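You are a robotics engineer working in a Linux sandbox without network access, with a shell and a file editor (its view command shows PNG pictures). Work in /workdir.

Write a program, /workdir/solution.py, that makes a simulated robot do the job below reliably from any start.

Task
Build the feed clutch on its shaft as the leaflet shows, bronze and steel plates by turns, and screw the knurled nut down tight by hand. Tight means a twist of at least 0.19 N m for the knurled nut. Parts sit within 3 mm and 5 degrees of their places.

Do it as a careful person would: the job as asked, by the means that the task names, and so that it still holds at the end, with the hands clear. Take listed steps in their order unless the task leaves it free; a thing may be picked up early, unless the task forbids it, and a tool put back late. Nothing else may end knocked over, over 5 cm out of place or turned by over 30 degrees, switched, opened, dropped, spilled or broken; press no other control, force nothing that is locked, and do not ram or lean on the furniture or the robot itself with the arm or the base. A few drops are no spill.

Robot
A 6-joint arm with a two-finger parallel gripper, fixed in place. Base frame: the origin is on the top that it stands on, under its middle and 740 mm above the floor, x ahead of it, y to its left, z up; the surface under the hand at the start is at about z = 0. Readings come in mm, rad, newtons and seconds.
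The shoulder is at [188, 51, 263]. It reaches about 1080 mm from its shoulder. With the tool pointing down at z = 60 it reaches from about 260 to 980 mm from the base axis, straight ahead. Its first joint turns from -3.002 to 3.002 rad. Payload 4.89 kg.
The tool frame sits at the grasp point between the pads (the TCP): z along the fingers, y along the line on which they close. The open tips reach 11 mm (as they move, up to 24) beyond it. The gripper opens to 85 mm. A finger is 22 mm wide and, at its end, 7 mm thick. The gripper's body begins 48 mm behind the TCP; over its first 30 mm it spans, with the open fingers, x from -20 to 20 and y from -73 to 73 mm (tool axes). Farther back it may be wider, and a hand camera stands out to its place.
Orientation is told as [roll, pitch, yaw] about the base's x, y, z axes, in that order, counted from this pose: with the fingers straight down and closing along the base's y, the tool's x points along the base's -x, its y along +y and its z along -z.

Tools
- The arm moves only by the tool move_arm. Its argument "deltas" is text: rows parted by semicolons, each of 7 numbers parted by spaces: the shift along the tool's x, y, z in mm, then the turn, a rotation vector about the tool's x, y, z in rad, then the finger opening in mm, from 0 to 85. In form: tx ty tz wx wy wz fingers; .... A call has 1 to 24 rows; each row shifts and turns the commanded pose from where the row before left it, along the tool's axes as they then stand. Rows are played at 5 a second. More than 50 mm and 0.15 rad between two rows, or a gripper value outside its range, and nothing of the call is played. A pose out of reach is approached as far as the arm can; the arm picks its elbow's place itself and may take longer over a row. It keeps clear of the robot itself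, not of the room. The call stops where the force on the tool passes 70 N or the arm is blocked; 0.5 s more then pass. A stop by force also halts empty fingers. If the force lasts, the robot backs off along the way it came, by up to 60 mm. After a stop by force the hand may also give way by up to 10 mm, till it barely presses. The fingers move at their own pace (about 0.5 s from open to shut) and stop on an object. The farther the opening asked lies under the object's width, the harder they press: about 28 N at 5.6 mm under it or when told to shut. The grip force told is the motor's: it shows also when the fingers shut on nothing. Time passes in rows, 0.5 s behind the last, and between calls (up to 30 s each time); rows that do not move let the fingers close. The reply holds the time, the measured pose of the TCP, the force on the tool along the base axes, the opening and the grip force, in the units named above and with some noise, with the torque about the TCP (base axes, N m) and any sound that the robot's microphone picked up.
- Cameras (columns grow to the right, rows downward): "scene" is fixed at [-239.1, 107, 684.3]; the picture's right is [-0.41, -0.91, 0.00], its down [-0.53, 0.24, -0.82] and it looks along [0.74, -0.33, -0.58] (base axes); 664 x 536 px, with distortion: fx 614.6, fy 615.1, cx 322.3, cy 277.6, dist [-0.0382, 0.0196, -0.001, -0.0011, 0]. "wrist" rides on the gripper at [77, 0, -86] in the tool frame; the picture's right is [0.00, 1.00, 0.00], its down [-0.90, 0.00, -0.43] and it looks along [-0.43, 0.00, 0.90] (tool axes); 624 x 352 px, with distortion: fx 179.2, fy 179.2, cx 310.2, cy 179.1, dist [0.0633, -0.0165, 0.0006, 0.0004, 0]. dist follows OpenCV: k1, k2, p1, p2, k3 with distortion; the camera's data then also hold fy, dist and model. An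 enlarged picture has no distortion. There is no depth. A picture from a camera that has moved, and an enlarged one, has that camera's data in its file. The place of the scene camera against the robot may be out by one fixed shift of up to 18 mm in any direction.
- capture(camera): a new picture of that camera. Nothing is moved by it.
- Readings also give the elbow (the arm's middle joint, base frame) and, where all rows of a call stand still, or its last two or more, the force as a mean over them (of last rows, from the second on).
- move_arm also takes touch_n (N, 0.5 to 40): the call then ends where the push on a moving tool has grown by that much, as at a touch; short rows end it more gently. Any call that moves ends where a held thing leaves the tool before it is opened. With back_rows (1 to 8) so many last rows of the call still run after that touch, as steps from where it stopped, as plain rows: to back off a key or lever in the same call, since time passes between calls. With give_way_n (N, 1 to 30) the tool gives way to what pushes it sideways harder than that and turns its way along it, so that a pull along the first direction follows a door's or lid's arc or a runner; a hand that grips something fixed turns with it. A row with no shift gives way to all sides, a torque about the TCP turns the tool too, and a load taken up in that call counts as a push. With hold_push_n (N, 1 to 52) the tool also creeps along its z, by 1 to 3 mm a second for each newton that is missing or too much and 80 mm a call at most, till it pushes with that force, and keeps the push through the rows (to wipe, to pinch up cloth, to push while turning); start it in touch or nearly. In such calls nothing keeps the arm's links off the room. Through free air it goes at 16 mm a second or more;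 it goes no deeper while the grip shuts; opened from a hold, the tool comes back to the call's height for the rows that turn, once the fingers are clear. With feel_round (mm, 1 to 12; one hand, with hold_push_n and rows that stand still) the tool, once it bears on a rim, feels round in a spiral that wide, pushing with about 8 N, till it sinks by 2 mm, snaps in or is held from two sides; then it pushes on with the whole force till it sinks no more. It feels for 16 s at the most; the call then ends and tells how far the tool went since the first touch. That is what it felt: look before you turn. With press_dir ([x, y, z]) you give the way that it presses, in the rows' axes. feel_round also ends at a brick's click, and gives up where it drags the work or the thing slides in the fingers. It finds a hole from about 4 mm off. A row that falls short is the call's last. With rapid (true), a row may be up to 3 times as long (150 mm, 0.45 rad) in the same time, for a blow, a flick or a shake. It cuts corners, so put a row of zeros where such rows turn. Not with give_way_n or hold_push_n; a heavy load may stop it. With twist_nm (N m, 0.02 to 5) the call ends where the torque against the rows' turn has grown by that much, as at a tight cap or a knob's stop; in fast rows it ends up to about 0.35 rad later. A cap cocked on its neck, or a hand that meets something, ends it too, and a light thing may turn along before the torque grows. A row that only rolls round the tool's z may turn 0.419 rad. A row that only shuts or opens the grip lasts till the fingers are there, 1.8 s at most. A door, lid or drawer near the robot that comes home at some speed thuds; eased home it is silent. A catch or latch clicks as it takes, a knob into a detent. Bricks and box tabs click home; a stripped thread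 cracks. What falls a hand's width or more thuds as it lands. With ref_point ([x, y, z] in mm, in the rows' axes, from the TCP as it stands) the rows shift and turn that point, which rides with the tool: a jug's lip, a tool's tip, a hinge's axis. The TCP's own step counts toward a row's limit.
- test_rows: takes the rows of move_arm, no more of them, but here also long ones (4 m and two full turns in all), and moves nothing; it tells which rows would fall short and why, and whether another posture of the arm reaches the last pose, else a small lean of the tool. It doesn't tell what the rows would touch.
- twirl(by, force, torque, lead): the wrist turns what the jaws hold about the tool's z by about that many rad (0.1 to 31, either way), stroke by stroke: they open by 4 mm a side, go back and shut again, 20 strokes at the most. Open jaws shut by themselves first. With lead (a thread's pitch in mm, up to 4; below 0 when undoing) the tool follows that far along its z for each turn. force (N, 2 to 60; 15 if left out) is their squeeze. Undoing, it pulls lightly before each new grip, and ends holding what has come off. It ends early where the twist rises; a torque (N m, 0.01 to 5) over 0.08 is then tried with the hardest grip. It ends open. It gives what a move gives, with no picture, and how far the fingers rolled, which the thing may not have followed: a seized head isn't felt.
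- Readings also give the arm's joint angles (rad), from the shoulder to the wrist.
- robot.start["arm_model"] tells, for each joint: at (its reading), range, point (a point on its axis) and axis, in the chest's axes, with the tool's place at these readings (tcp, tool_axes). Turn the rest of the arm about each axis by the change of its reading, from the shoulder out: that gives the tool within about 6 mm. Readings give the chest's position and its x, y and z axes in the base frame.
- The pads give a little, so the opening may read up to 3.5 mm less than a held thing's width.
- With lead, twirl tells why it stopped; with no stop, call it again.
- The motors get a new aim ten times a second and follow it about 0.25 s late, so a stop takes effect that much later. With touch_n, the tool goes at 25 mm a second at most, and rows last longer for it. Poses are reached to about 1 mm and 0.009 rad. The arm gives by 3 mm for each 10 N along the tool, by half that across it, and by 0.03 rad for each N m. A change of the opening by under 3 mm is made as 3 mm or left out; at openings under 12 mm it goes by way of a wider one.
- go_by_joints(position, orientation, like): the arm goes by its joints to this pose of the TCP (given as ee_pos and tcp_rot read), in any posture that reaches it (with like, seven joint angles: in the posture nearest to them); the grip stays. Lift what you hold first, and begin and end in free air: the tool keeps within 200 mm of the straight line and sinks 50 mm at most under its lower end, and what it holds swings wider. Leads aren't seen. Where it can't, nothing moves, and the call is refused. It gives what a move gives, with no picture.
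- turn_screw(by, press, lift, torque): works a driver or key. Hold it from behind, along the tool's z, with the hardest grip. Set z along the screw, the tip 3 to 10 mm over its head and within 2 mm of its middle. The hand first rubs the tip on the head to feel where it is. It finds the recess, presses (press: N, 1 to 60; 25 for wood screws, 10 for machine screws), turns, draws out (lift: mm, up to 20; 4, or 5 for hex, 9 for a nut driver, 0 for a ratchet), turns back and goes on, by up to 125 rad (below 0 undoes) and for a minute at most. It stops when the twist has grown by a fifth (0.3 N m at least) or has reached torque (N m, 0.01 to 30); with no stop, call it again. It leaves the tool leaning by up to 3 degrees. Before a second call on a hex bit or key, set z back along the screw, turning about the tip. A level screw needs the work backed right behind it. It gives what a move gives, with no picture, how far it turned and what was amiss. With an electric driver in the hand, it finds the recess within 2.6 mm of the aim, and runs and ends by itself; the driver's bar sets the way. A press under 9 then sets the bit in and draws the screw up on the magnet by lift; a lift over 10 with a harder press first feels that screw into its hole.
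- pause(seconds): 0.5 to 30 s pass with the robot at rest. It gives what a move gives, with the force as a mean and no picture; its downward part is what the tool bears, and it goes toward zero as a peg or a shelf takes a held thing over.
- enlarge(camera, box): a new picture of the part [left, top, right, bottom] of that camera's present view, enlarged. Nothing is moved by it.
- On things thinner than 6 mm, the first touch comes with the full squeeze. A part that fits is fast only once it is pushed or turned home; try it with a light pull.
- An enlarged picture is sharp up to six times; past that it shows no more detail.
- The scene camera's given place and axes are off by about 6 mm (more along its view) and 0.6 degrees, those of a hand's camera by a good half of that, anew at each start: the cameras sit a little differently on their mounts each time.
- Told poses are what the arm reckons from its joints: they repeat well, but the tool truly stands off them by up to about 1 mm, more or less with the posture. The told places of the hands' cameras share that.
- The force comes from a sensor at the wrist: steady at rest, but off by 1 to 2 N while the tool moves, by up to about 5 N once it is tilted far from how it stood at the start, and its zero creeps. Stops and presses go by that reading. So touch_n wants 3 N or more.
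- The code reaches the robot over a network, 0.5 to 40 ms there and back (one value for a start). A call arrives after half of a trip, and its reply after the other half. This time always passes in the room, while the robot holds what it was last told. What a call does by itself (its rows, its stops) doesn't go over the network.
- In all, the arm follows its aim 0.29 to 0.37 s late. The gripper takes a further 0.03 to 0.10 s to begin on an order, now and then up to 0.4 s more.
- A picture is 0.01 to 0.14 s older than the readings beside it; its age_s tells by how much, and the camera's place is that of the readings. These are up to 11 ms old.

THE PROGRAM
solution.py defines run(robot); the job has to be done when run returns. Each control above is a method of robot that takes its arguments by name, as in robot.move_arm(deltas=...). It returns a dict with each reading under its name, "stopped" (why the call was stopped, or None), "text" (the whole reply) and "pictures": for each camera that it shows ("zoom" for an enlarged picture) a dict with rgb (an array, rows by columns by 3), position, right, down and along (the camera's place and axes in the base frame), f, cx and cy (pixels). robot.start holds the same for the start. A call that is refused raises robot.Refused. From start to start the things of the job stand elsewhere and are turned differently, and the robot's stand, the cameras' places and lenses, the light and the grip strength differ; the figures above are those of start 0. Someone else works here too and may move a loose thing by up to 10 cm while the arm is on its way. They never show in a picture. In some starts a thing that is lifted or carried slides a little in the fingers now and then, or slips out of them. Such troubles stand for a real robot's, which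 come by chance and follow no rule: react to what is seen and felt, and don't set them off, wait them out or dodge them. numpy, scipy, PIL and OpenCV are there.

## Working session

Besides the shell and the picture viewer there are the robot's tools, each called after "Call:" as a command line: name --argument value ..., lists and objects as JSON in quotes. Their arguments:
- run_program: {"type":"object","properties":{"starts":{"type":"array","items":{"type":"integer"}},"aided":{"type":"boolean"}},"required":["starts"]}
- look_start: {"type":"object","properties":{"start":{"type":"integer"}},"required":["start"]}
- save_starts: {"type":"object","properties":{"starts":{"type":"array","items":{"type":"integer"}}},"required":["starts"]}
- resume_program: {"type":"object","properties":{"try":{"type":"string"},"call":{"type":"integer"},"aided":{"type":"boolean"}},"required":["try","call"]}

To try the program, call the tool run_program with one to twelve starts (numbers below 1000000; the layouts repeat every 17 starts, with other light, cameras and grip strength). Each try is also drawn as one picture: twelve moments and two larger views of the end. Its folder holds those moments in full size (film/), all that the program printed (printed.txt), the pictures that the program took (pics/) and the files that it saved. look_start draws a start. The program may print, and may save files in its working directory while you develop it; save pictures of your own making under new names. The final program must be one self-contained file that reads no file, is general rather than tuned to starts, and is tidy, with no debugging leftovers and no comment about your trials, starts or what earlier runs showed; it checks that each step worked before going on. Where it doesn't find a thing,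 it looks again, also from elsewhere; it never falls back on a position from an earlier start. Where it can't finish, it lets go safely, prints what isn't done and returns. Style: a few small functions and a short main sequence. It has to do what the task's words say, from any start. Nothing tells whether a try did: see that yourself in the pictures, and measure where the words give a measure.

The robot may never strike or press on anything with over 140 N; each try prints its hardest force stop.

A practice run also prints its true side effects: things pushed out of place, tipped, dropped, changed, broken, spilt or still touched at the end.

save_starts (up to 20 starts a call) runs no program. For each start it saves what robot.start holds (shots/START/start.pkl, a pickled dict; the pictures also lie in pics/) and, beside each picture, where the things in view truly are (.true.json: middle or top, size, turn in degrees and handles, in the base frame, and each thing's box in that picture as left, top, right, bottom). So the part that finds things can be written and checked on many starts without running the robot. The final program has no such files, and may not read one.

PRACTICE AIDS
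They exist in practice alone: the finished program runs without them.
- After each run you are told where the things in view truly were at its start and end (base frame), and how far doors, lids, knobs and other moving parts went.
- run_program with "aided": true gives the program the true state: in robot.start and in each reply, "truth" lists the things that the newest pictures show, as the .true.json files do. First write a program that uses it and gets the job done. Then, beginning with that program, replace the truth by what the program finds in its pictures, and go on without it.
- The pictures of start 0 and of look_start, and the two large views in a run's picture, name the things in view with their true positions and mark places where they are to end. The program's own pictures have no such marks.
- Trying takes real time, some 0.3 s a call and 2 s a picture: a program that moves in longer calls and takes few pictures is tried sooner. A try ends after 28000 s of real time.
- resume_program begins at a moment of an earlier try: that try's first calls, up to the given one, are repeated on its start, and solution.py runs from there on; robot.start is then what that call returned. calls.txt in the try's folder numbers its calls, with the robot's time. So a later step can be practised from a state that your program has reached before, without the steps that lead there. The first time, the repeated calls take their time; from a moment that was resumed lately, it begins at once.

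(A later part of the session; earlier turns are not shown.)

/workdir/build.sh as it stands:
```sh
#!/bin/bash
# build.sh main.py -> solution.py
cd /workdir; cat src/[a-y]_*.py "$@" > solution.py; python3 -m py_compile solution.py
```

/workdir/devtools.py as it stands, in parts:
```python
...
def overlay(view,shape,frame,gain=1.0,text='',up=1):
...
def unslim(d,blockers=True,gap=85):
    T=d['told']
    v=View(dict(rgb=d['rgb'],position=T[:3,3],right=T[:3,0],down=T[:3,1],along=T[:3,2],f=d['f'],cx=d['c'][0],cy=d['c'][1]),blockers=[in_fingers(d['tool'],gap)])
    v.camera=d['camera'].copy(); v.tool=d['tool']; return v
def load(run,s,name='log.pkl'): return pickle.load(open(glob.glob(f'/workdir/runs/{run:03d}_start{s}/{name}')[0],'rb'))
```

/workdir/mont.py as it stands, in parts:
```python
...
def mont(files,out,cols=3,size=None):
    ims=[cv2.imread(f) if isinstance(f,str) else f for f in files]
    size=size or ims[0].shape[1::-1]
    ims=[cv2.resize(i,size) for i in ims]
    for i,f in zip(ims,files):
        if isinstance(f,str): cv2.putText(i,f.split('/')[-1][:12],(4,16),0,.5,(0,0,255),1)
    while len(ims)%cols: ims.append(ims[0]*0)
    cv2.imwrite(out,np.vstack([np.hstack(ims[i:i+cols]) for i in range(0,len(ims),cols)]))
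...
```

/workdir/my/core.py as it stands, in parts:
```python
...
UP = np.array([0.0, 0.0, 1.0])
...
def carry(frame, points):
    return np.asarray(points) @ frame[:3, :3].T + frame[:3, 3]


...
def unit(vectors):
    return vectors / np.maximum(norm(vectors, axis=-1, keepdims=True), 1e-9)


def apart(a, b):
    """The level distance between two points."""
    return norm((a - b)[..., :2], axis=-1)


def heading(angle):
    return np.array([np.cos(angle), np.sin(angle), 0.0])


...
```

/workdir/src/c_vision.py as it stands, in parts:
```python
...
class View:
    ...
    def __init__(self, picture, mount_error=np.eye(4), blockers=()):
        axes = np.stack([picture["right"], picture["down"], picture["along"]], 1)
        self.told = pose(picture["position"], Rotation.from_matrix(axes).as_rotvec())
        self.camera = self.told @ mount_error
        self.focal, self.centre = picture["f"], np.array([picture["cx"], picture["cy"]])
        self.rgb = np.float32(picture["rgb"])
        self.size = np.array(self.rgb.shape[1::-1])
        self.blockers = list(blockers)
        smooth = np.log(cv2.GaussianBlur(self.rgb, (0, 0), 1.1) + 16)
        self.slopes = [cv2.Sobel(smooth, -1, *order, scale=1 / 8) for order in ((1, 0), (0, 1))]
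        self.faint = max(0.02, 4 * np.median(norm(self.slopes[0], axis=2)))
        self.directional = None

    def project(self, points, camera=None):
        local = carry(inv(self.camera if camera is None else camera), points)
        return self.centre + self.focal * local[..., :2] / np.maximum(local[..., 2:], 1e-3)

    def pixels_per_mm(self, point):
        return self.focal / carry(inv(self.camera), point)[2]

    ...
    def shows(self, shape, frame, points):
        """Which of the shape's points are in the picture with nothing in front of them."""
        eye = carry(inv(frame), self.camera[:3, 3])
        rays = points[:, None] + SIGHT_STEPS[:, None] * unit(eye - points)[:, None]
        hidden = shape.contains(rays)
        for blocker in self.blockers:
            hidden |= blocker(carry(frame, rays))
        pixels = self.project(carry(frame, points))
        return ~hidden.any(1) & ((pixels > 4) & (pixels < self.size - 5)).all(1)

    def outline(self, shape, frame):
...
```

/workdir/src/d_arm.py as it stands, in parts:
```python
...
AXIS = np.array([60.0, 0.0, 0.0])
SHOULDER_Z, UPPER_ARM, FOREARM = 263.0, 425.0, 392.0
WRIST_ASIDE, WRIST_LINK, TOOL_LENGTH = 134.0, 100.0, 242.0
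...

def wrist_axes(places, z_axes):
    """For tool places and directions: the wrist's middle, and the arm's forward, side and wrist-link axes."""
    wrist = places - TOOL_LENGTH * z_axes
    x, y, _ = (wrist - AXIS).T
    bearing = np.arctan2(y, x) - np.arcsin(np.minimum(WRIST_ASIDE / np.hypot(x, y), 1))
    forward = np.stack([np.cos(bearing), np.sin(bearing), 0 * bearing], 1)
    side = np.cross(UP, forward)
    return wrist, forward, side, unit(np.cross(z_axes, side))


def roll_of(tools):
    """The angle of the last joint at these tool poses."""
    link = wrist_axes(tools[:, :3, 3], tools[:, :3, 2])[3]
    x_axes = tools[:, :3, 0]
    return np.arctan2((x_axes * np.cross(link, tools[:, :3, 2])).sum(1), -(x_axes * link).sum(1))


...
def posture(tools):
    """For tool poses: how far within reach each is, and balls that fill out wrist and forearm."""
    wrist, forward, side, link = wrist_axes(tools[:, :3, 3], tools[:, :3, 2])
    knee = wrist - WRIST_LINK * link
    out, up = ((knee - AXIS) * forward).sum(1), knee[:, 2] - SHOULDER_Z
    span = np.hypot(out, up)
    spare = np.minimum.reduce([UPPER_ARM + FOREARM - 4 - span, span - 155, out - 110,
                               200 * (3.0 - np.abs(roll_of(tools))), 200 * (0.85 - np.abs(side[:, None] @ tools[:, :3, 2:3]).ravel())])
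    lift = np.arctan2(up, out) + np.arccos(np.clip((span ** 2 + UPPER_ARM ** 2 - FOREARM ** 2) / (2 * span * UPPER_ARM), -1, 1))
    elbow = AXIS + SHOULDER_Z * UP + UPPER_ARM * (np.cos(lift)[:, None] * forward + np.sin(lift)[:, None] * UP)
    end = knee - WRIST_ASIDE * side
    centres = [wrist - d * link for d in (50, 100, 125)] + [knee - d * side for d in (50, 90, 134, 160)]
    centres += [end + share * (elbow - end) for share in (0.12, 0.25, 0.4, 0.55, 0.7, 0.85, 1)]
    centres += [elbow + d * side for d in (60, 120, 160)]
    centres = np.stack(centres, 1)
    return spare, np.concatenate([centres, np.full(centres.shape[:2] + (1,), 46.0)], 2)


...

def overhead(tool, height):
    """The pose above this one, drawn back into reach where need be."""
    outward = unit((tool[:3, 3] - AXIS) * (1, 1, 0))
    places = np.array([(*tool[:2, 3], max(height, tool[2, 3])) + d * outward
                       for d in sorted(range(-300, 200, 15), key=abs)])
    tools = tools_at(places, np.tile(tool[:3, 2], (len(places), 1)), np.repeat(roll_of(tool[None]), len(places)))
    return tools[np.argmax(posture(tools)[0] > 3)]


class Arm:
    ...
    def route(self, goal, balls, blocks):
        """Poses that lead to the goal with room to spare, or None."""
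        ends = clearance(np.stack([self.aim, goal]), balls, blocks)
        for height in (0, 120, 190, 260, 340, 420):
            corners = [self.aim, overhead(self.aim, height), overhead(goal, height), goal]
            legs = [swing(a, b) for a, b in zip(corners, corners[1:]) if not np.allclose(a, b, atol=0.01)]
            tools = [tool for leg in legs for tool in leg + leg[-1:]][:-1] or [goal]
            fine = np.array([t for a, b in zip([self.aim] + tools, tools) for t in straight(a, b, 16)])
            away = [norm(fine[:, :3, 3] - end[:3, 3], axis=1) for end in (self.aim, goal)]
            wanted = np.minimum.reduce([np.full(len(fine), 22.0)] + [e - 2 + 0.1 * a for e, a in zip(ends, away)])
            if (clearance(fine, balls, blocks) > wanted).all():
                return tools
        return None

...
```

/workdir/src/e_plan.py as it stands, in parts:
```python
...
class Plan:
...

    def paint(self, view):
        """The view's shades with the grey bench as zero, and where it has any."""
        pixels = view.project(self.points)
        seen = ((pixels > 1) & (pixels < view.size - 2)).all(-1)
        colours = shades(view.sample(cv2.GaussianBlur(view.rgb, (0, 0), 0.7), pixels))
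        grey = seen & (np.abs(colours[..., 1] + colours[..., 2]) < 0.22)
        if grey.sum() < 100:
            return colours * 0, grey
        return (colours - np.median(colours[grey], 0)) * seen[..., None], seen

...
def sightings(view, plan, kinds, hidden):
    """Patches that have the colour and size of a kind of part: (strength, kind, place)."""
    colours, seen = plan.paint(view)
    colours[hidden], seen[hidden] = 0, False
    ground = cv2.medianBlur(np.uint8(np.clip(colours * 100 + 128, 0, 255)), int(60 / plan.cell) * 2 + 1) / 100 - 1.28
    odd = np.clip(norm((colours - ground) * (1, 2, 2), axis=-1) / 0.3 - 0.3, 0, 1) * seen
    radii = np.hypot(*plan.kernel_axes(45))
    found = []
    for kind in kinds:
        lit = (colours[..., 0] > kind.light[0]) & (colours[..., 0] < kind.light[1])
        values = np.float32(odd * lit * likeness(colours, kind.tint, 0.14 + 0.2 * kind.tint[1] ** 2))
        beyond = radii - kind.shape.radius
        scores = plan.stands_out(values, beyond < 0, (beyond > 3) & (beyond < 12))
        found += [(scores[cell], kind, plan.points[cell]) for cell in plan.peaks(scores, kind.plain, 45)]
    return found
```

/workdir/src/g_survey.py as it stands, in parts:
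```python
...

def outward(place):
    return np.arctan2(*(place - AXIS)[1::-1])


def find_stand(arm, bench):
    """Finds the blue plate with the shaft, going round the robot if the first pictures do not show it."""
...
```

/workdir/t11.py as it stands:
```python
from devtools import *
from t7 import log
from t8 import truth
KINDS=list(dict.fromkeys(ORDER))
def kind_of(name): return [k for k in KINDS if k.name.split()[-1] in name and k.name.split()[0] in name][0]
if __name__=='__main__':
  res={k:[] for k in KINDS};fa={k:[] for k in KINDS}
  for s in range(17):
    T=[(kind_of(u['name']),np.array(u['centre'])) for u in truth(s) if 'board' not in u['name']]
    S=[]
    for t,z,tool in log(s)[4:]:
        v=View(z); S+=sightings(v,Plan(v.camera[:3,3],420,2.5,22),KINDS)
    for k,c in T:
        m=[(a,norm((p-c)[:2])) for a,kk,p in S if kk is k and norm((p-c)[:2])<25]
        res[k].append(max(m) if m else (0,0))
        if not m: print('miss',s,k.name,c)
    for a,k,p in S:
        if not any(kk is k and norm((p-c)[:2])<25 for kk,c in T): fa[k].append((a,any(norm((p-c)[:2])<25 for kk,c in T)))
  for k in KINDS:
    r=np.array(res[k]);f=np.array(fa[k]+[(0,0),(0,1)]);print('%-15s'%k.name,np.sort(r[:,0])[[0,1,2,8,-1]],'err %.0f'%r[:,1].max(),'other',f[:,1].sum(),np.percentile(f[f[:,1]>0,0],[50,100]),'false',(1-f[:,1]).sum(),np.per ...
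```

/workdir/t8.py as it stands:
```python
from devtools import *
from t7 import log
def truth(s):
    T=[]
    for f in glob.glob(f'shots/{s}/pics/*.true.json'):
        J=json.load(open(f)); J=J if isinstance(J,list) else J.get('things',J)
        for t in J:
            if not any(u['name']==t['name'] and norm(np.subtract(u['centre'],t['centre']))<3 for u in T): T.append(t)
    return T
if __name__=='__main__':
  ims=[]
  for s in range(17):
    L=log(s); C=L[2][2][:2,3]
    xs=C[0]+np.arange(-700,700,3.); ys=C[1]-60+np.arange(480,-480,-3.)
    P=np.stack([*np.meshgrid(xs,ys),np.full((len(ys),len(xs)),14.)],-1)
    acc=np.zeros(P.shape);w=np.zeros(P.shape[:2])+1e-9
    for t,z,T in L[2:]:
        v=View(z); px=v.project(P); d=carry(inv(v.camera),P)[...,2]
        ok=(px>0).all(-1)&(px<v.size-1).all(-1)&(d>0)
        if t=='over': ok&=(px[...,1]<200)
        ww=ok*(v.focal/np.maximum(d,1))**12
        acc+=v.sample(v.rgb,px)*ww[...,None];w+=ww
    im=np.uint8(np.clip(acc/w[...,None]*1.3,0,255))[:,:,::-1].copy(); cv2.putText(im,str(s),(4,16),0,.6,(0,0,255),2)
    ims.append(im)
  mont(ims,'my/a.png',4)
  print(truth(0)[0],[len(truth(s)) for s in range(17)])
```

```bash
cd /workdir && python3 - <<'E'
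p='src/d_arm.py'; s=open(p).read()
s=s.replace('''    centres += [elbow + d * side for d in (60, 120, 160)]
''','')
s=s.replace('''    spare = np.minimum.reduce([UPPER_ARM + FOREARM - 4 - span, span - 155, out - 110,
                               200 * (3.0 - np.abs(roll_of(tools))), 200 * (0.85 - np.abs(side[:, None] @ tools[:, :3, 2:3]).ravel())])
    lift = np.arctan2(up, out) + np.arccos(np.clip((span ** 2 + UPPER_ARM ** 2 - FOREARM ** 2) / (2 * span * UPPER_ARM), -1, 1))
''','''    bend = np.clip((span ** 2 + UPPER_ARM ** 2 - FOREARM ** 2) / (2 * span * UPPER_ARM), -1, 1)
    lift = np.arctan2(up, out) + np.arccos(bend)
''')
s=s.replace('''    return spare, np.concatenate''','''    spare = np.minimum.reduce([UPPER_ARM + FOREARM - 4 - span, span - 155, out - 110,
                               apart(centres, MAST).min(1) - 92, 200 * (3.0 - np.abs(roll_of(tools))),
                               200 * (0.85 - np.abs((side * tools[:, :3, 2]).sum(1)))])
    return spare, np.concatenate''')
s=s.replace("SHOULDER_Z, UPPER","MAST = np.array([-55.0, -165.0, 0.0])\nSHOULDER_Z, UPPER")
s=s.replace('''def overhead(tool, height):
    """The pose above this one, drawn back into reach where need be."""
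    outward = unit((tool[:3, 3] - AXIS) * (1, 1, 0))
    places = np.array([(*tool[:2, 3], max(height, tool[2, 3])) + d * outward
                       for d in sorted(range(-300, 200, 15), key=abs)])
''','''def overhead(tool, height, least_radius=0):
    """The pose above this one, drawn in or out till it is in reach."""
    radius = max(apart(tool[:3, 3], AXIS), least_radius)
    radii = np.maximum(radius + np.array(sorted(range(-300, 200, 15), key=abs)), 180)
    places = AXIS + radii[:, None] * heading(bearing_of(tool[:3, 3])) + max(height, tool[2, 3]) * UP
''')
s=s.replace('''def wrist_axes(''','''def bearing_of(place):
    return np.arctan2(place[1] - AXIS[1], place[0] - AXIS[0])


def wrist_axes(''')
s=s.replace('''        for height in (0, 120, 190, 260, 340, 420):
            corners = [self.aim, overhead(self.aim, height), overhead(goal, height), goal]
''','''        for radius, height in product((0, 420), (0, 120, 190, 260, 340, 420)):
            corners = [self.aim, overhead(self.aim, height, radius), overhead(goal, height, radius), goal]
''')
open(p,'w').write(s)
p='src/g_survey.py'; s=open(p).read()
s=s.replace('''def outward(place):
    return np.arctan2(*(place - AXIS)[1::-1])


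''','').replace("outward(","bearing_of(")
open(p,'w').write(s)
E
./build.sh m_survey.py
cat > t15.py <<'E'
from devtools import *
from t8 import truth
from t11 import kind_of,KINDS
import sys
def report(run,s,show=False):
    L=load(run,s); T=[(kind_of(u['name']),np.array(u['centre']),u) for u in truth(s) if 'board' not in u['name']]
    good=[];bad=[];ims=[]
    for d,here,fits in L['fits']:
        sc,name,f=max(fits,key=lambda x:x[0]); k=[k for k in KINDS if k.name==name][0]
        mid=carry(f,UP*k.shape.height/2)
        m=[(norm(mid-c),u) for kk,c,u in T if kk is k and apart(mid,c)<15]
        second=sorted(x[0] for x in fits)[-2] if len(fits)>1 else 0
        if m: good.append('%s %.2f/%.2f e%.0f'%(name.split()[0][:3]+name.split()[1][:3],sc,second,m[0][0]))
        else: bad.append((round(sc,2),name[:8],*mid[:2].round()))
        if show and (not m and sc>.25 or m and (sc<.45 or m[0][0]>4)): ims.append(overlay(unslim(d),k.shape,f,1.5,'%s %.2f'%(name,sc)))
    print(s,len(good),'; '.join(good));print('   bad',len(bad),[tuple(map(str,b)) for b in sorted(bad)[::-1][:4]])
    return ims
if __name__=='__main__':
    ims=sum([report(int(sys.argv[1]),int(s),True) for s in sys.argv[2:]],[])
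    if ims: mont(ims[:20],'my/a.png',4,(468,262))
E
python3 t15.py 9 0
```

```text
0 16 cluspr 0.56/0.00 e2; prepla 0.59/0.21 e2; stepla 0.66/0.27 e2; sprcol 0.68/0.20 e1; stepla 0.80/0.41 e1; stepla 0.82/0.44 e1; stepla 0.73/0.40 e1; knunut 0.36/0.21 e4; thrrin 0.64/0.43 e1; bropla 0.57/0.00 e1; bropla 0.57/0.00 e1; bropla 0.62/0.00 e1; bropla 0.58/0.00 e1; bropla 0.60/0.00 e1; splhub 0.72/0.00 e0; cludru 0.50/0.25 e1
   bad 51 [('0.49', 'splined ', '479.0', '-259.0'), ('0.31', 'splined ', '646.0', '-465.0'), ('0.2', 'knurled ', '929.0', '-381.0'), ('0.19', 'clutch d', '190.0', '-151.0')]
```

View /workdir/my/a.png

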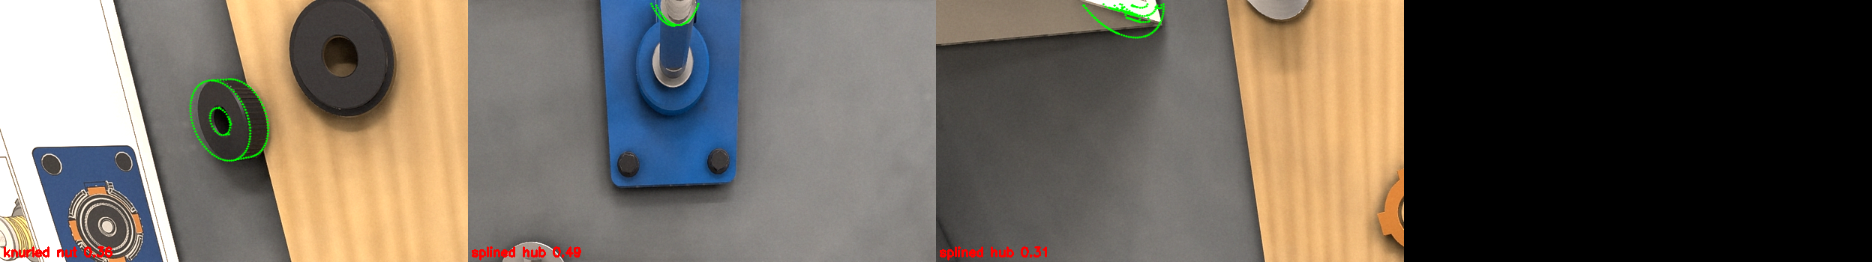

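```bash
cd /workdir && python3 - <<'E'
p='src/c_vision.py'; s=open(p).read()
s=s.replace('''"""Which of the shape's points are in the picture with nothing in front of them."""''','''"""Which of the shape's points have nothing in front of them."""''')
s=s.replace('''        pixels = self.project(carry(frame, points))
        return ~hidden.any(1) & ((pixels > 4) & (pixels < self.size - 5)).all(1)
''','''        return ~hidden.any(1)
''')
s=s.replace('''        self.faint = max(0.02, 4 * np.median(norm(self.slopes[0], axis=2)))
''','''        self.faint = max(0.02, 4 * np.median(norm(self.slopes[0], axis=2)))
        for slope in self.slopes:
            slope[:4] = slope[-4:] = slope[:, :4] = slope[:, -4:] = 0
''')
s=s.replace('''        return self.centre + self.focal * local[..., :2] / np.maximum(local[..., 2:], 1e-3)''','''        return self.centre + self.focal * local[..., :2] / np.maximum(local[..., 2:], 10)''')
s=s.replace('''        return self.focal / carry(inv(self.camera), point)[2]''','''        return self.focal / max(carry(inv(self.camera), point)[2], 50)''')
open(p,'w').write(s)
p='src/e_plan.py'; s=open(p).read()
s=s.replace('''    found = []
    for kind in kinds:''','''    whole = cv2.erode(np.uint8(plan.covered(view)), np.uint8(radii < 25))
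    found = []
    for kind in kinds:''').replace("(beyond > 3) & (beyond < 12))\n","(beyond > 3) & (beyond < 12)) * whole\n")
s=s.replace('''    def paint(self, view):
        """The view's shades with the grey bench as zero, and where it has any."""
        pixels = view.project(self.points)
        seen = ((pixels > 1) & (pixels < view.size - 2)).all(-1)
''','''    def covered(self, view):
        pixels = view.project(self.points)
        return ((pixels > 1) & (pixels < view.size - 2)).all(-1)

    def paint(self, view):
        """The view's shades with the grey bench as zero, and where it has any."""
        pixels, seen = view.project(self.points), self.covered(view)
''')
open(p,'w').write(s)
E
./build.sh m_survey.py
```

```text
(no output)
```

Call:
run_program --starts '[2,4,6,8,10,15]'

```text
start 2: the program did not end by itself; ended at 53 s after 73 calls; force stops 0; side effects: none; picture: runs/012_start2/film.png
truly, at the start (base frame, mm): thrust ring middle [939.0, -321.0, 26.0], turned -159.0 degrees; clutch drum middle [948.0, -397.0, 24.0], turned 99.0 degrees; splined hub middle [706.0, -353.0, 35.0], turned 66.0 degrees; lugged bronze plate middle [875.0, -153.0, 26.0], turned -175.0 degrees; splined steel plate middle [444.0, -150.0, 26.0], turned -161.0 degrees; lugged bronze plate middle [789.0, -186.0, 26.0], turned -167.0 degrees; splined steel plate middle [352.0, -154.0, 26.0], turned -127.0 degrees; lugged bronze plate middle [703.0, -218.0, 26.0], turned -159.0 degrees; splined steel plate middle [261.0, -158.0, 26.0], turned -93.0 degrees; lugged bronze plate middle [907.0, -237.0, 26.0], turned -151.0 degrees; splined steel plate middle [448.0, -240.0, 26.0], turned -59.0 degrees; lugged bronze plate middle [821.0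, -270.0, 26.0], turned -143.0 degrees; pressure plate middle [333.0, -243.0, 21.0], turned -47.0 degrees; clutch spring middle [235.0, -320.0, 26.0], turned 93.0 degrees; spring collar middle [452.0, -330.0, 27.0], turned -178.0 degrees; knurled nut middle [306.0, -528.0, 7.0], turned 126.0 degrees
truly, at the end (base frame, mm): thrust ring middle [939.0, -321.0, 26.0], turned -159.0 degrees; clutch drum middle [948.0, -397.0, 24.0], turned 99.0 degrees; splined hub middle [706.0, -353.0, 35.0], turned 66.0 degrees; lugged bronze plate middle [875.0, -153.0, 26.0], turned -175.0 degrees; splined steel plate middle [444.0, -150.0, 26.0], turned -161.0 degrees; lugged bronze plate middle [789.0, -186.0, 26.0], turned -167.0 degrees; splined steel plate middle [352.0, -154.0, 26.0], turned -127.0 degrees; lugged bronze plate middle [703.0, -218.0, 26.0], turned -159.0 degrees; splined steel plate middle [261.0, -158.0, 26.0], turned -93.0 degrees; lugged bronze plate middle [907.0, -237.0, 26.0], turned -151.0 degrees; splined steel plate middle [448.0, -240.0, 26.0], turned -59.0 degrees; lugged bronze plate middle [821.0, -270.0, 26.0], turned -143.0 degrees; pressure plate middle [333.0, -243.0, 21.0], turned -47.0 degrees; clutch spring middle [235.0, -320.0, 26.0], turned 93.0 degrees; spring collar middle [452.0, -330.0, 27.0], turned -178.0 degrees; knurled nut middle [306.0, -528.0, 7.0], turned 126.0 degrees
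stand [ 569.81 -324.81] 0.11 [-0.25  2.45  2.53] [0.003  0.0062 0.0025] 3.750248474

start 4: the program ran to its end; ended at 28 s after 30 calls; force stops 0; side effects: none; picture: runs/012_start4/film.png
truly, at the start (base frame, mm): thrust ring middle [877.0, -358.0, 26.0], turned -177.0 degrees; clutch drum middle [884.0, -484.0, 24.0], turned 125.0 degrees; splined hub middle [557.0, -389.0, 21.0], turned 165.0 degrees; lugged bronze plate middle [867.0, -178.0, 26.0], turned 167.0 degrees; splined steel plate middle [396.0, -182.0, 26.0], turned 180.0 degrees; lugged bronze plate middle [775.0, -183.0, 26.0], turned 175.0 degrees; splined steel plate middle [308.0, -155.0, 26.0], turned -146.0 degrees; lugged bronze plate middle [684.0, -188.0, 26.0], turned -177.0 degrees; splined steel plate middle [220.0, -128.0, 26.0], turned -112.0 degrees; lugged bronze plate middle [872.0, -268.0, 26.0], turned -169.0 degrees; splined steel plate middle [369.0, -268.0, 26.0], turned -78.0 degrees; lugged bronze plate middle [780.0, -273.0, 26.0], turned -161.0 degrees; pressure plate middle [209.0, -266.0, 21.0], turned 69.0 degrees; clutch spring middle [120.0, -227.0, 12.0], turned 95.0 degrees; spring collar middle [343.0, -354.0, 27.0], turned 163.0 degrees; knurled nut middle [238.0, -475.0, 7.0], turned -165.0 degrees
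truly, at the end (base frame, mm): thrust ring middle [877.0, -358.0, 26.0], turned -177.0 degrees; splined hub middle [557.0, -389.0, 21.0], turned 165.0 degrees; lugged bronze plate middle [867.0, -178.0, 26.0], turned 167.0 degrees; splined steel plate middle [396.0, -182.0, 26.0], turned 180.0 degrees; lugged bronze plate middle [775.0, -183.0, 26.0], turned 175.0 degrees; splined steel plate middle [308.0, -155.0, 26.0], turned -146.0 degrees; lugged bronze plate middle [684.0, -188.0, 26.0], turned -177.0 degrees; lugged bronze plate middle [872.0, -268.0, 26.0], turned -169.0 degrees; splined steel plate middle [369.0, -268.0, 26.0], turned -78.0 degrees; lugged bronze plate middle [780.0, -273.0, 26.0], turned -161.0 degrees; pressure plate middle [209.0, -266.0, 21.0], turned 69.0 degrees; clutch spring middle [120.0, -227.0, 12.0], turned 95.0 degrees; spring collar middle [343.0, -354.0, 27.0], turned 163.0 degrees; knurled nut middle [238.0, -475.0, 7.0], turned -165.0 degrees; leaflet middle [531.0, -555.0, 133.0], turned -179.0 degrees; parts board middle [283.0, -236.0, 14.0], turned 163.0 degrees
stand [ 521.37 -275.58] -0.03 [-4.67  1.77 -1.44] [ 0.0031  0.0019 -0.0015] 3.738831175
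there is no free way to the next pose
0 0 3.887574352

start 6: the program ran to its end; ended at 112 s after 110 calls; force stops 0; side effects: none; picture: runs/012_start6/film.png
truly, at the start (base frame, mm): thrust ring middle [930.0, -312.0, 26.0], turned -160.0 degrees; clutch drum middle [839.0, -530.0, 24.0], turned 23.0 degrees; splined hub middle [990.0, -279.0, 29.0], turned 24.0 degrees; lugged bronze plate middle [868.0, -143.0, 26.0], turned -176.0 degrees; splined steel plate middle [398.0, -205.0, 26.0], turned -159.0 degrees; lugged bronze plate middle [781.0, -175.0, 26.0], turned -168.0 degrees; splined steel plate middle [306.0, -212.0, 26.0], turned -125.0 degrees; lugged bronze plate middle [695.0, -207.0, 26.0], turned -160.0 degrees; splined steel plate middle [215.0, -219.0, 26.0], turned -91.0 degrees; lugged bronze plate middle [899.0, -228.0, 26.0], turned -152.0 degrees; splined steel plate middle [405.0, -295.0, 26.0], turned -57.0 degrees; lugged bronze plate middle [813.0, -259.0, 26.0], turned -144.0 degrees; pressure plate middle [285.0, -296.0, 21.0], turned -26.0 degrees; clutch spring middle [524.0, -406.0, 12.0], turned -122.0 degrees; spring collar middle [411.0, -385.0, 27.0], turned -176.0 degrees; knurled nut middle [265.0, -446.0, 14.0], turned -144.0 degrees
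truly, at the end (base frame, mm): thrust ring middle [930.0, -312.0, 26.0], turned -160.0 degrees; clutch drum middle [839.0, -530.0, 24.0], turned 23.0 degrees; splined hub middle [990.0, -279.0, 29.0], turned 24.0 degrees; lugged bronze plate middle [868.0, -143.0, 26.0], turned -176.0 degrees; lugged bronze plate middle [781.0, -175.0, 26.0], turned -168.0 degrees; lugged bronze plate middle [695.0, -207.0, 26.0], turned -160.0 degrees; splined steel plate middle [215.0, -219.0, 26.0], turned -91.0 degrees; lugged bronze plate middle [899.0, -228.0, 26.0], turned -152.0 degrees; lugged bronze plate middle [813.0, -259.0, 26.0], turned -144.0 degrees; knurled nut middle [265.0, -446.0, 14.0], turned -144.0 degrees; parts board middle [811.0, -255.0, 14.0], turned -160.0 degrees
stand [ 569.94 -325.67] -0.08 [-0.66  4.01 -1.03] [ 0.0015 -0.0036  0.0042] 3.617341585
18 68 92.878860049

start 8: the program did not end by itself; ended at 65 s after 92 calls; force stops 0; side effects: none; picture: runs/012_start8/film.png
truly, at the start (base frame, mm): thrust ring middle [931.0, -393.0, 26.0], turned 179.0 degrees; clutch drum middle [1041.0, -286.0, 24.0], turned 24.0 degrees; splined hub middle [629.0, -334.0, 28.0], turned 77.0 degrees; lugged bronze plate middle [934.0, -213.0, 26.0], turned 163.0 degrees; splined steel plate middle [459.0, -127.0, 26.0], turned -160.0 degrees; lugged bronze plate middle [842.0, -211.0, 26.0], turned 171.0 degrees; splined steel plate middle [367.0, -131.0, 26.0], turned -126.0 degrees; lugged bronze plate middle [750.0, -210.0, 26.0], turned 179.0 degrees; splined steel plate middle [275.0, -135.0, 26.0], turned -92.0 degrees; lugged bronze plate middle [932.0, -303.0, 26.0], turned -173.0 degrees; splined steel plate middle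 [463.0, -217.0, 26.0], turned -58.0 degrees; lugged bronze plate middle [840.0, -301.0, 26.0], turned -165.0 degrees; pressure plate middle [350.0, -272.0, 21.0], turned -161.0 degrees; clutch spring middle [283.0, -366.0, 18.0], turned -112.0 degrees; spring collar middle [467.0, -307.0, 27.0], turned -177.0 degrees; knurled nut middle [374.0, -471.0, 7.0], turned 177.0 degrees
truly, at the end (base frame, mm): thrust ring middle [931.0, -393.0, 26.0], turned 179.0 degrees; clutch drum middle [1041.0, -286.0, 24.0], turned 24.0 degrees; splined hub middle [629.0, -334.0, 28.0], turned 77.0 degrees; lugged bronze plate middle [934.0, -213.0, 26.0], turned 163.0 degrees; splined steel plate middle [459.0, -127.0, 26.0], turned -160.0 degrees; lugged bronze plate middle [842.0, -211.0, 26.0], turned 171.0 degrees; splined steel plate middle [367.0, -131.0, 26.0], turned -126.0 degrees; lugged bronze plate middle [750.0, -210.0, 26.0], turned 179.0 degrees; splined steel plate middle [275.0, -135.0, 26.0], turned -92.0 degrees; lugged bronze plate middle [932.0, -303.0, 26.0], turned -173.0 degrees; splined steel plate middle [463.0, -217.0, 26.0], turned -58.0 degrees; lugged bronze plate middle [840.0, -301.0, 26.0], turned -165.0 degrees; pressure plate middle [350.0, -272.0, 21.0], turned -161.0 degrees; clutch spring middle [283.0, -366.0, 18.0], turned -112.0 degrees; spring collar middle [467.0, -307.0, 27.0], turned -177.0 degrees; knurled nut middle [374.0, -471.0, 7.0], turned 177.0 degrees
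stand [ 621.26 -274.53] -179.91 [4.55 0.2  0.24] [ 0.0019 -0.0034 -0.0071] 3.73096789

start 10: the program ran to its end; ended at 125 s after 130 calls; force stops 0; side effects: none; picture: runs/012_start10/film.png
truly, at the start (base frame, mm): thrust ring middle [894.0, -330.0, 26.0], turned -168.0 degrees; clutch drum middle [712.0, -381.0, 38.0], turned -51.0 degrees; splined hub middle [996.0, -342.0, 21.0], turned -83.0 degrees; lugged bronze plate middle [857.0, -154.0, 26.0], turned 176.0 degrees; splined steel plate middle [463.0, -186.0, 26.0], turned -164.0 degrees; lugged bronze plate middle [767.0, -173.0, 26.0], turned -176.0 degrees; splined steel plate middle [371.0, -185.0, 26.0], turned -130.0 degrees; lugged bronze plate middle [677.0, -191.0, 26.0], turned -168.0 degrees; splined steel plate middle [279.0, -184.0, 26.0], turned -96.0 degrees; lugged bronze plate middle [875.0, -242.0, 26.0], turned -160.0 degrees; splined steel plate middle [462.0, -276.0, 26.0], turned -62.0 degrees; lugged bronze plate middle [785.0, -261.0, 26.0], turned -152.0 degrees; pressure plate middle [370.0, -275.0, 21.0], turned 179.0 degrees; clutch spring middle [306.0, -311.0, 26.0], turned 129.0 degrees; spring collar middle [461.0, -366.0, 27.0], turned 179.0 degrees; knurled nut middle [343.0, -407.0, 17.0], turned 169.0 degrees
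truly, at the end (base frame, mm): thrust ring middle [894.0, -330.0, 26.0], turned -168.0 degrees; clutch drum middle [712.0, -381.0, 38.0], turned -51.0 degrees; splined hub middle [996.0, -342.0, 21.0], turned -83.0 degrees; lugged bronze plate middle [857.0, -154.0, 26.0], turned 176.0 degrees; splined steel plate middle [463.0, -186.0, 26.0], turned -164.0 degrees; lugged bronze plate middle [767.0, -173.0, 26.0], turned -176.0 degrees; lugged bronze plate middle [677.0, -191.0, 26.0], turned -168.0 degrees; lugged bronze plate middle [875.0, -242.0, 26.0], turned -160.0 degrees; lugged bronze plate middle [785.0, -261.0, 26.0], turned -152.0 degrees; knurled nut middle [343.0, -407.0, 17.0], turned 169.0 degrees; parts board middle [784.0, -256.0, 14.0], turned -168.0 degrees
stand [ 570.18 -324.89] -179.95 [ 0.35 -0.05  8.06] [-0.005   0.0038 -0.0007] 3.7267132760000004
18 88 96.89290304000001

start 15: the program ran to its end; ended at 130 s after 119 calls; force stops 0; side effects: none; picture: runs/012_start15/film.png
truly, at the start (base frame, mm): thrust ring middle [116.0, 545.0, 26.0], turned -45.0 degrees; clutch drum middle [325.0, 274.0, 24.0], turned 112.0 degrees; lugged bronze plate middle [-12.0, 418.0, 26.0], turned -61.0 degrees; splined steel plate middle [319.0, -52.0, 26.0], turned -3.0 degrees; lugged bronze plate middle [53.0, 353.0, 26.0], turned -53.0 degrees; splined steel plate middle [405.0, -83.0, 26.0], turned 31.0 degrees; lugged bronze plate middle [118.0, 288.0, 26.0], turned -45.0 degrees; splined steel plate middle [492.0, -115.0, 26.0], turned 65.0 degrees; lugged bronze plate middle [52.0, 481.0, 26.0], turned -37.0 degrees; splined steel plate middle [350.0, 33.0, 26.0], turned 99.0 degrees; lugged bronze plate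 middle [117.0, 416.0, 26.0], turned -29.0 degrees; pressure plate middle [436.0, 1.0, 21.0], turned -20.0 degrees; clutch spring middle [240.0, 141.0, 18.0], turned 4.0 degrees; spring collar middle [381.0, 117.0, 27.0], turned -20.0 degrees; knurled nut middle [496.0, 53.0, 21.0], turned -103.0 degrees; parts board middle [434.0, -3.0, 14.0], turned -20.0 degrees
truly, at the end (base frame, mm): thrust ring middle [116.0, 545.0, 26.0], turned -45.0 degrees; clutch drum middle [325.0, 274.0, 24.0], turned 112.0 degrees; splined hub middle [-72.0, 317.0, 21.0], turned 31.0 degrees; lugged bronze plate middle [-12.0, 418.0, 26.0], turned -61.0 degrees; splined steel plate middle [319.0, -52.0, 26.0], turned -3.0 degrees; lugged bronze plate middle [53.0, 353.0, 26.0], turned -53.0 degrees; splined steel plate middle [405.0, -83.0, 26.0], turned 31.0 degrees; lugged bronze plate middle [118.0, 288.0, 26.0], turned -45.0 degrees; splined steel plate middle [492.0, -115.0, 26.0], turned 65.0 degrees; lugged bronze plate middle [52.0, 481.0, 26.0], turned -37.0 degrees; splined steel plate middle [350.0, 33.0, 26.0], turned 99.0 degrees; lugged bronze plate middle [117.0, 416.0, 26.0], turned -29.0 degrees; pressure plate middle [436.0, 1.0, 21.0], turned -20.0 degrees; clutch spring middle [240.0, 141.0, 18.0], turned 4.0 degrees; spring collar middle [381.0, 117.0, 27.0], turned -20.0 degrees; knurled nut middle [496.0, 53.0, 21.0], turned -103.0 degrees
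stand [251.6  208.36] 134.87 [ 3.04 -1.04 -3.17] [0.0046 0.0004 0.0094] 5.360459048
16 65 84.38050770000001
```

```bash
cd /workdir && python3 t15.py 12 2 4 6 8 10 15
```

```text
Traceback (most recent call last):
  File "/workdir/t15.py", line 19, in <module>
    ims=sum([report(int(sys.argv[1]),int(s),True) for s in sys.argv[2:]],[])
             ~~~~~~^^^^^^^^^^^^^^^^^^^^^^^^^^^^^^
  File "/workdir/t15.py", line 6, in report
    L=load(run,s); T=[(kind_of(u['name']),np.array(u['centre']),u) for u in truth(s) if 'board' not in u['name']]
  File "/workdir/devtools.py", line 21, in load
    def load(run,s,name='log.pkl'): return pickle.load(open(glob.glob(f'/workdir/runs/{run:03d}_start{s}/{name}')[0],'rb'))
                                                            ~~~~~~~~~~~~~~~~~~~~~~~~~~~~~~~~~~~~~~~~~~~~~~~~~~~~~^^^
IndexError: list index out of range
```

View /workdir/my/a.png

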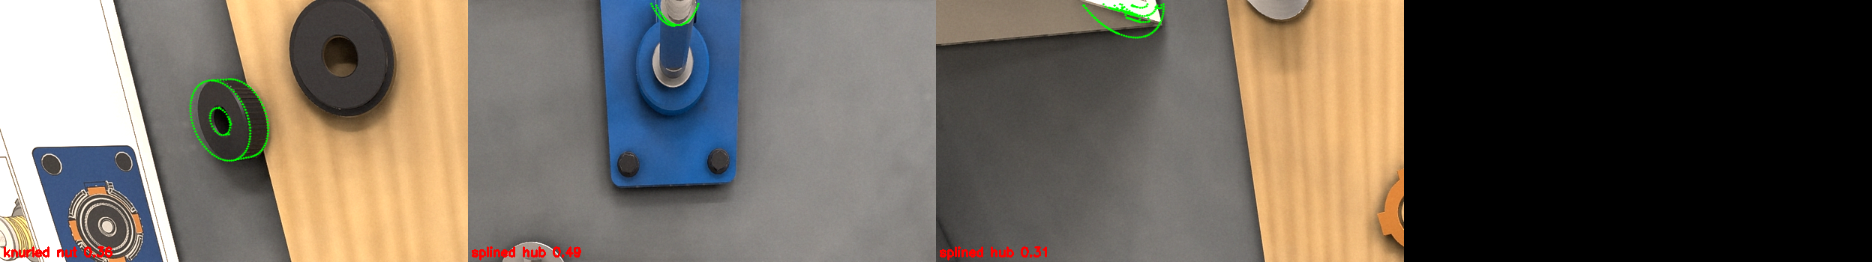

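```bash
cd /workdir && for s in 2 8; do ls runs/012_start$s; tail -5 runs/012_start$s/printed.txt; tail -2 runs/012_start$s/calls.txt; done; free -m; python3 t15.py 12 6 10 15
```

```text
calls.txt
film
film.png
pics
printed.txt
solution.py
stand [ 569.81 -324.81] 0.11 [-0.25  2.45  2.53] [0.003  0.0062 0.0025] 3.750248474
72 52.5 s enlarge
73 52.8 s enlarge
calls.txt
film
film.png
pics
printed.txt
solution.py
stand [ 621.26 -274.53] -179.91 [4.55 0.2  0.24] [ 0.0019 -0.0034 -0.0071] 3.73096789
91 64.1 s enlarge
92 64.8 s enlarge
               total        used        free      shared  buff/cache   available
Mem:            3984         347        3391          13         465        3636
Swap:              0           0           0
6 16 knunut 0.55/0.24 e1; stepla 0.73/0.33 e1; prepla 0.60/0.22 e1; sprcol 0.69/0.18 e9; stepla 0.85/0.37 e1; stepla 0.82/0.44 e1; stepla 0.78/0.42 e1; cluspr 0.50/0.00 e1; bropla 0.54/0.00 e1; bropla 0.60/0.00 e1; cludru 0.40/0.20 e1; bropla 0.74/0.00 e4; bropla 0.59/0.00 e1; thrrin 0.69/0.34 e11; bropla 0.62/0.00 e4; splhub 0.58/0.29 e2
   bad 52 [('0.61', 'knurled ', '181.0', '-188.0'), ('0.32', 'knurled ', '145.0', '-187.0'), ('0.23', 'splined ', '438.0', '-454.0'), ('0.22', 'knurled ', '410.0', '-438.0')]
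10 17 stepla 0.65/0.27 e1; cluspr 0.54/0.00 e2; knunut 0.22/0.18 e9; sprcol 0.68/0.20 e11; prepla 0.66/0.49 e1; stepla 0.80/0.40 e1; knunut 0.49/0.21 e1; stepla 0.71/0.32 e1; stepla 0.70/0.39 e1; cludru 0.49/0.27 e1; bropla 0.61/0.00 e1; bropla 0.59/0.00 e1; bropla 0.62/0.00 e1; bropla 0.55/0.00 e1; bropla 0.73/0.00 e5; thrrin 0.69/0.26 e1; splhub 0.58/0.00 e1
   bad 71 [('0.49', 'spring c', '361.0', '-551.0'), ('0.34', 'spring c', '440.0', '-619.0'), ('0.27', 'spring c', '368.0', '-620.0'), ('0.21', 'spring c', '355.0', '-617.0')]
15 15 stepla 0.67/0.37 e1; stepla 0.61/0.34 e1; prepla 0.60/0.48 e1; knunut 0.73/0.18 e1; sprcol 0.70/0.20 e11; stepla 0.78/0.33 e1; stepla 0.80/0.46 e1; cludru 0.44/0.21 e1; cluspr 0.61/0.00 e3; bropla 0.56/0.00 e1; bropla 0.57/0.00 e1; bropla 0.63/0.00 e1; thrrin 0.79/0.54 e2; bropla 0.69/0.00 e1; bropla 0.61/0.00 e5
   bad 50 [('0.61', 'splined ', '-73.0', '318.0'), ('0.24', 'splined ', '322.0', '433.0'), ('0.21', 'spring c', '590.0', '-208.0'), ('0.21', 'splined ', '231.0', '148.0')]
```

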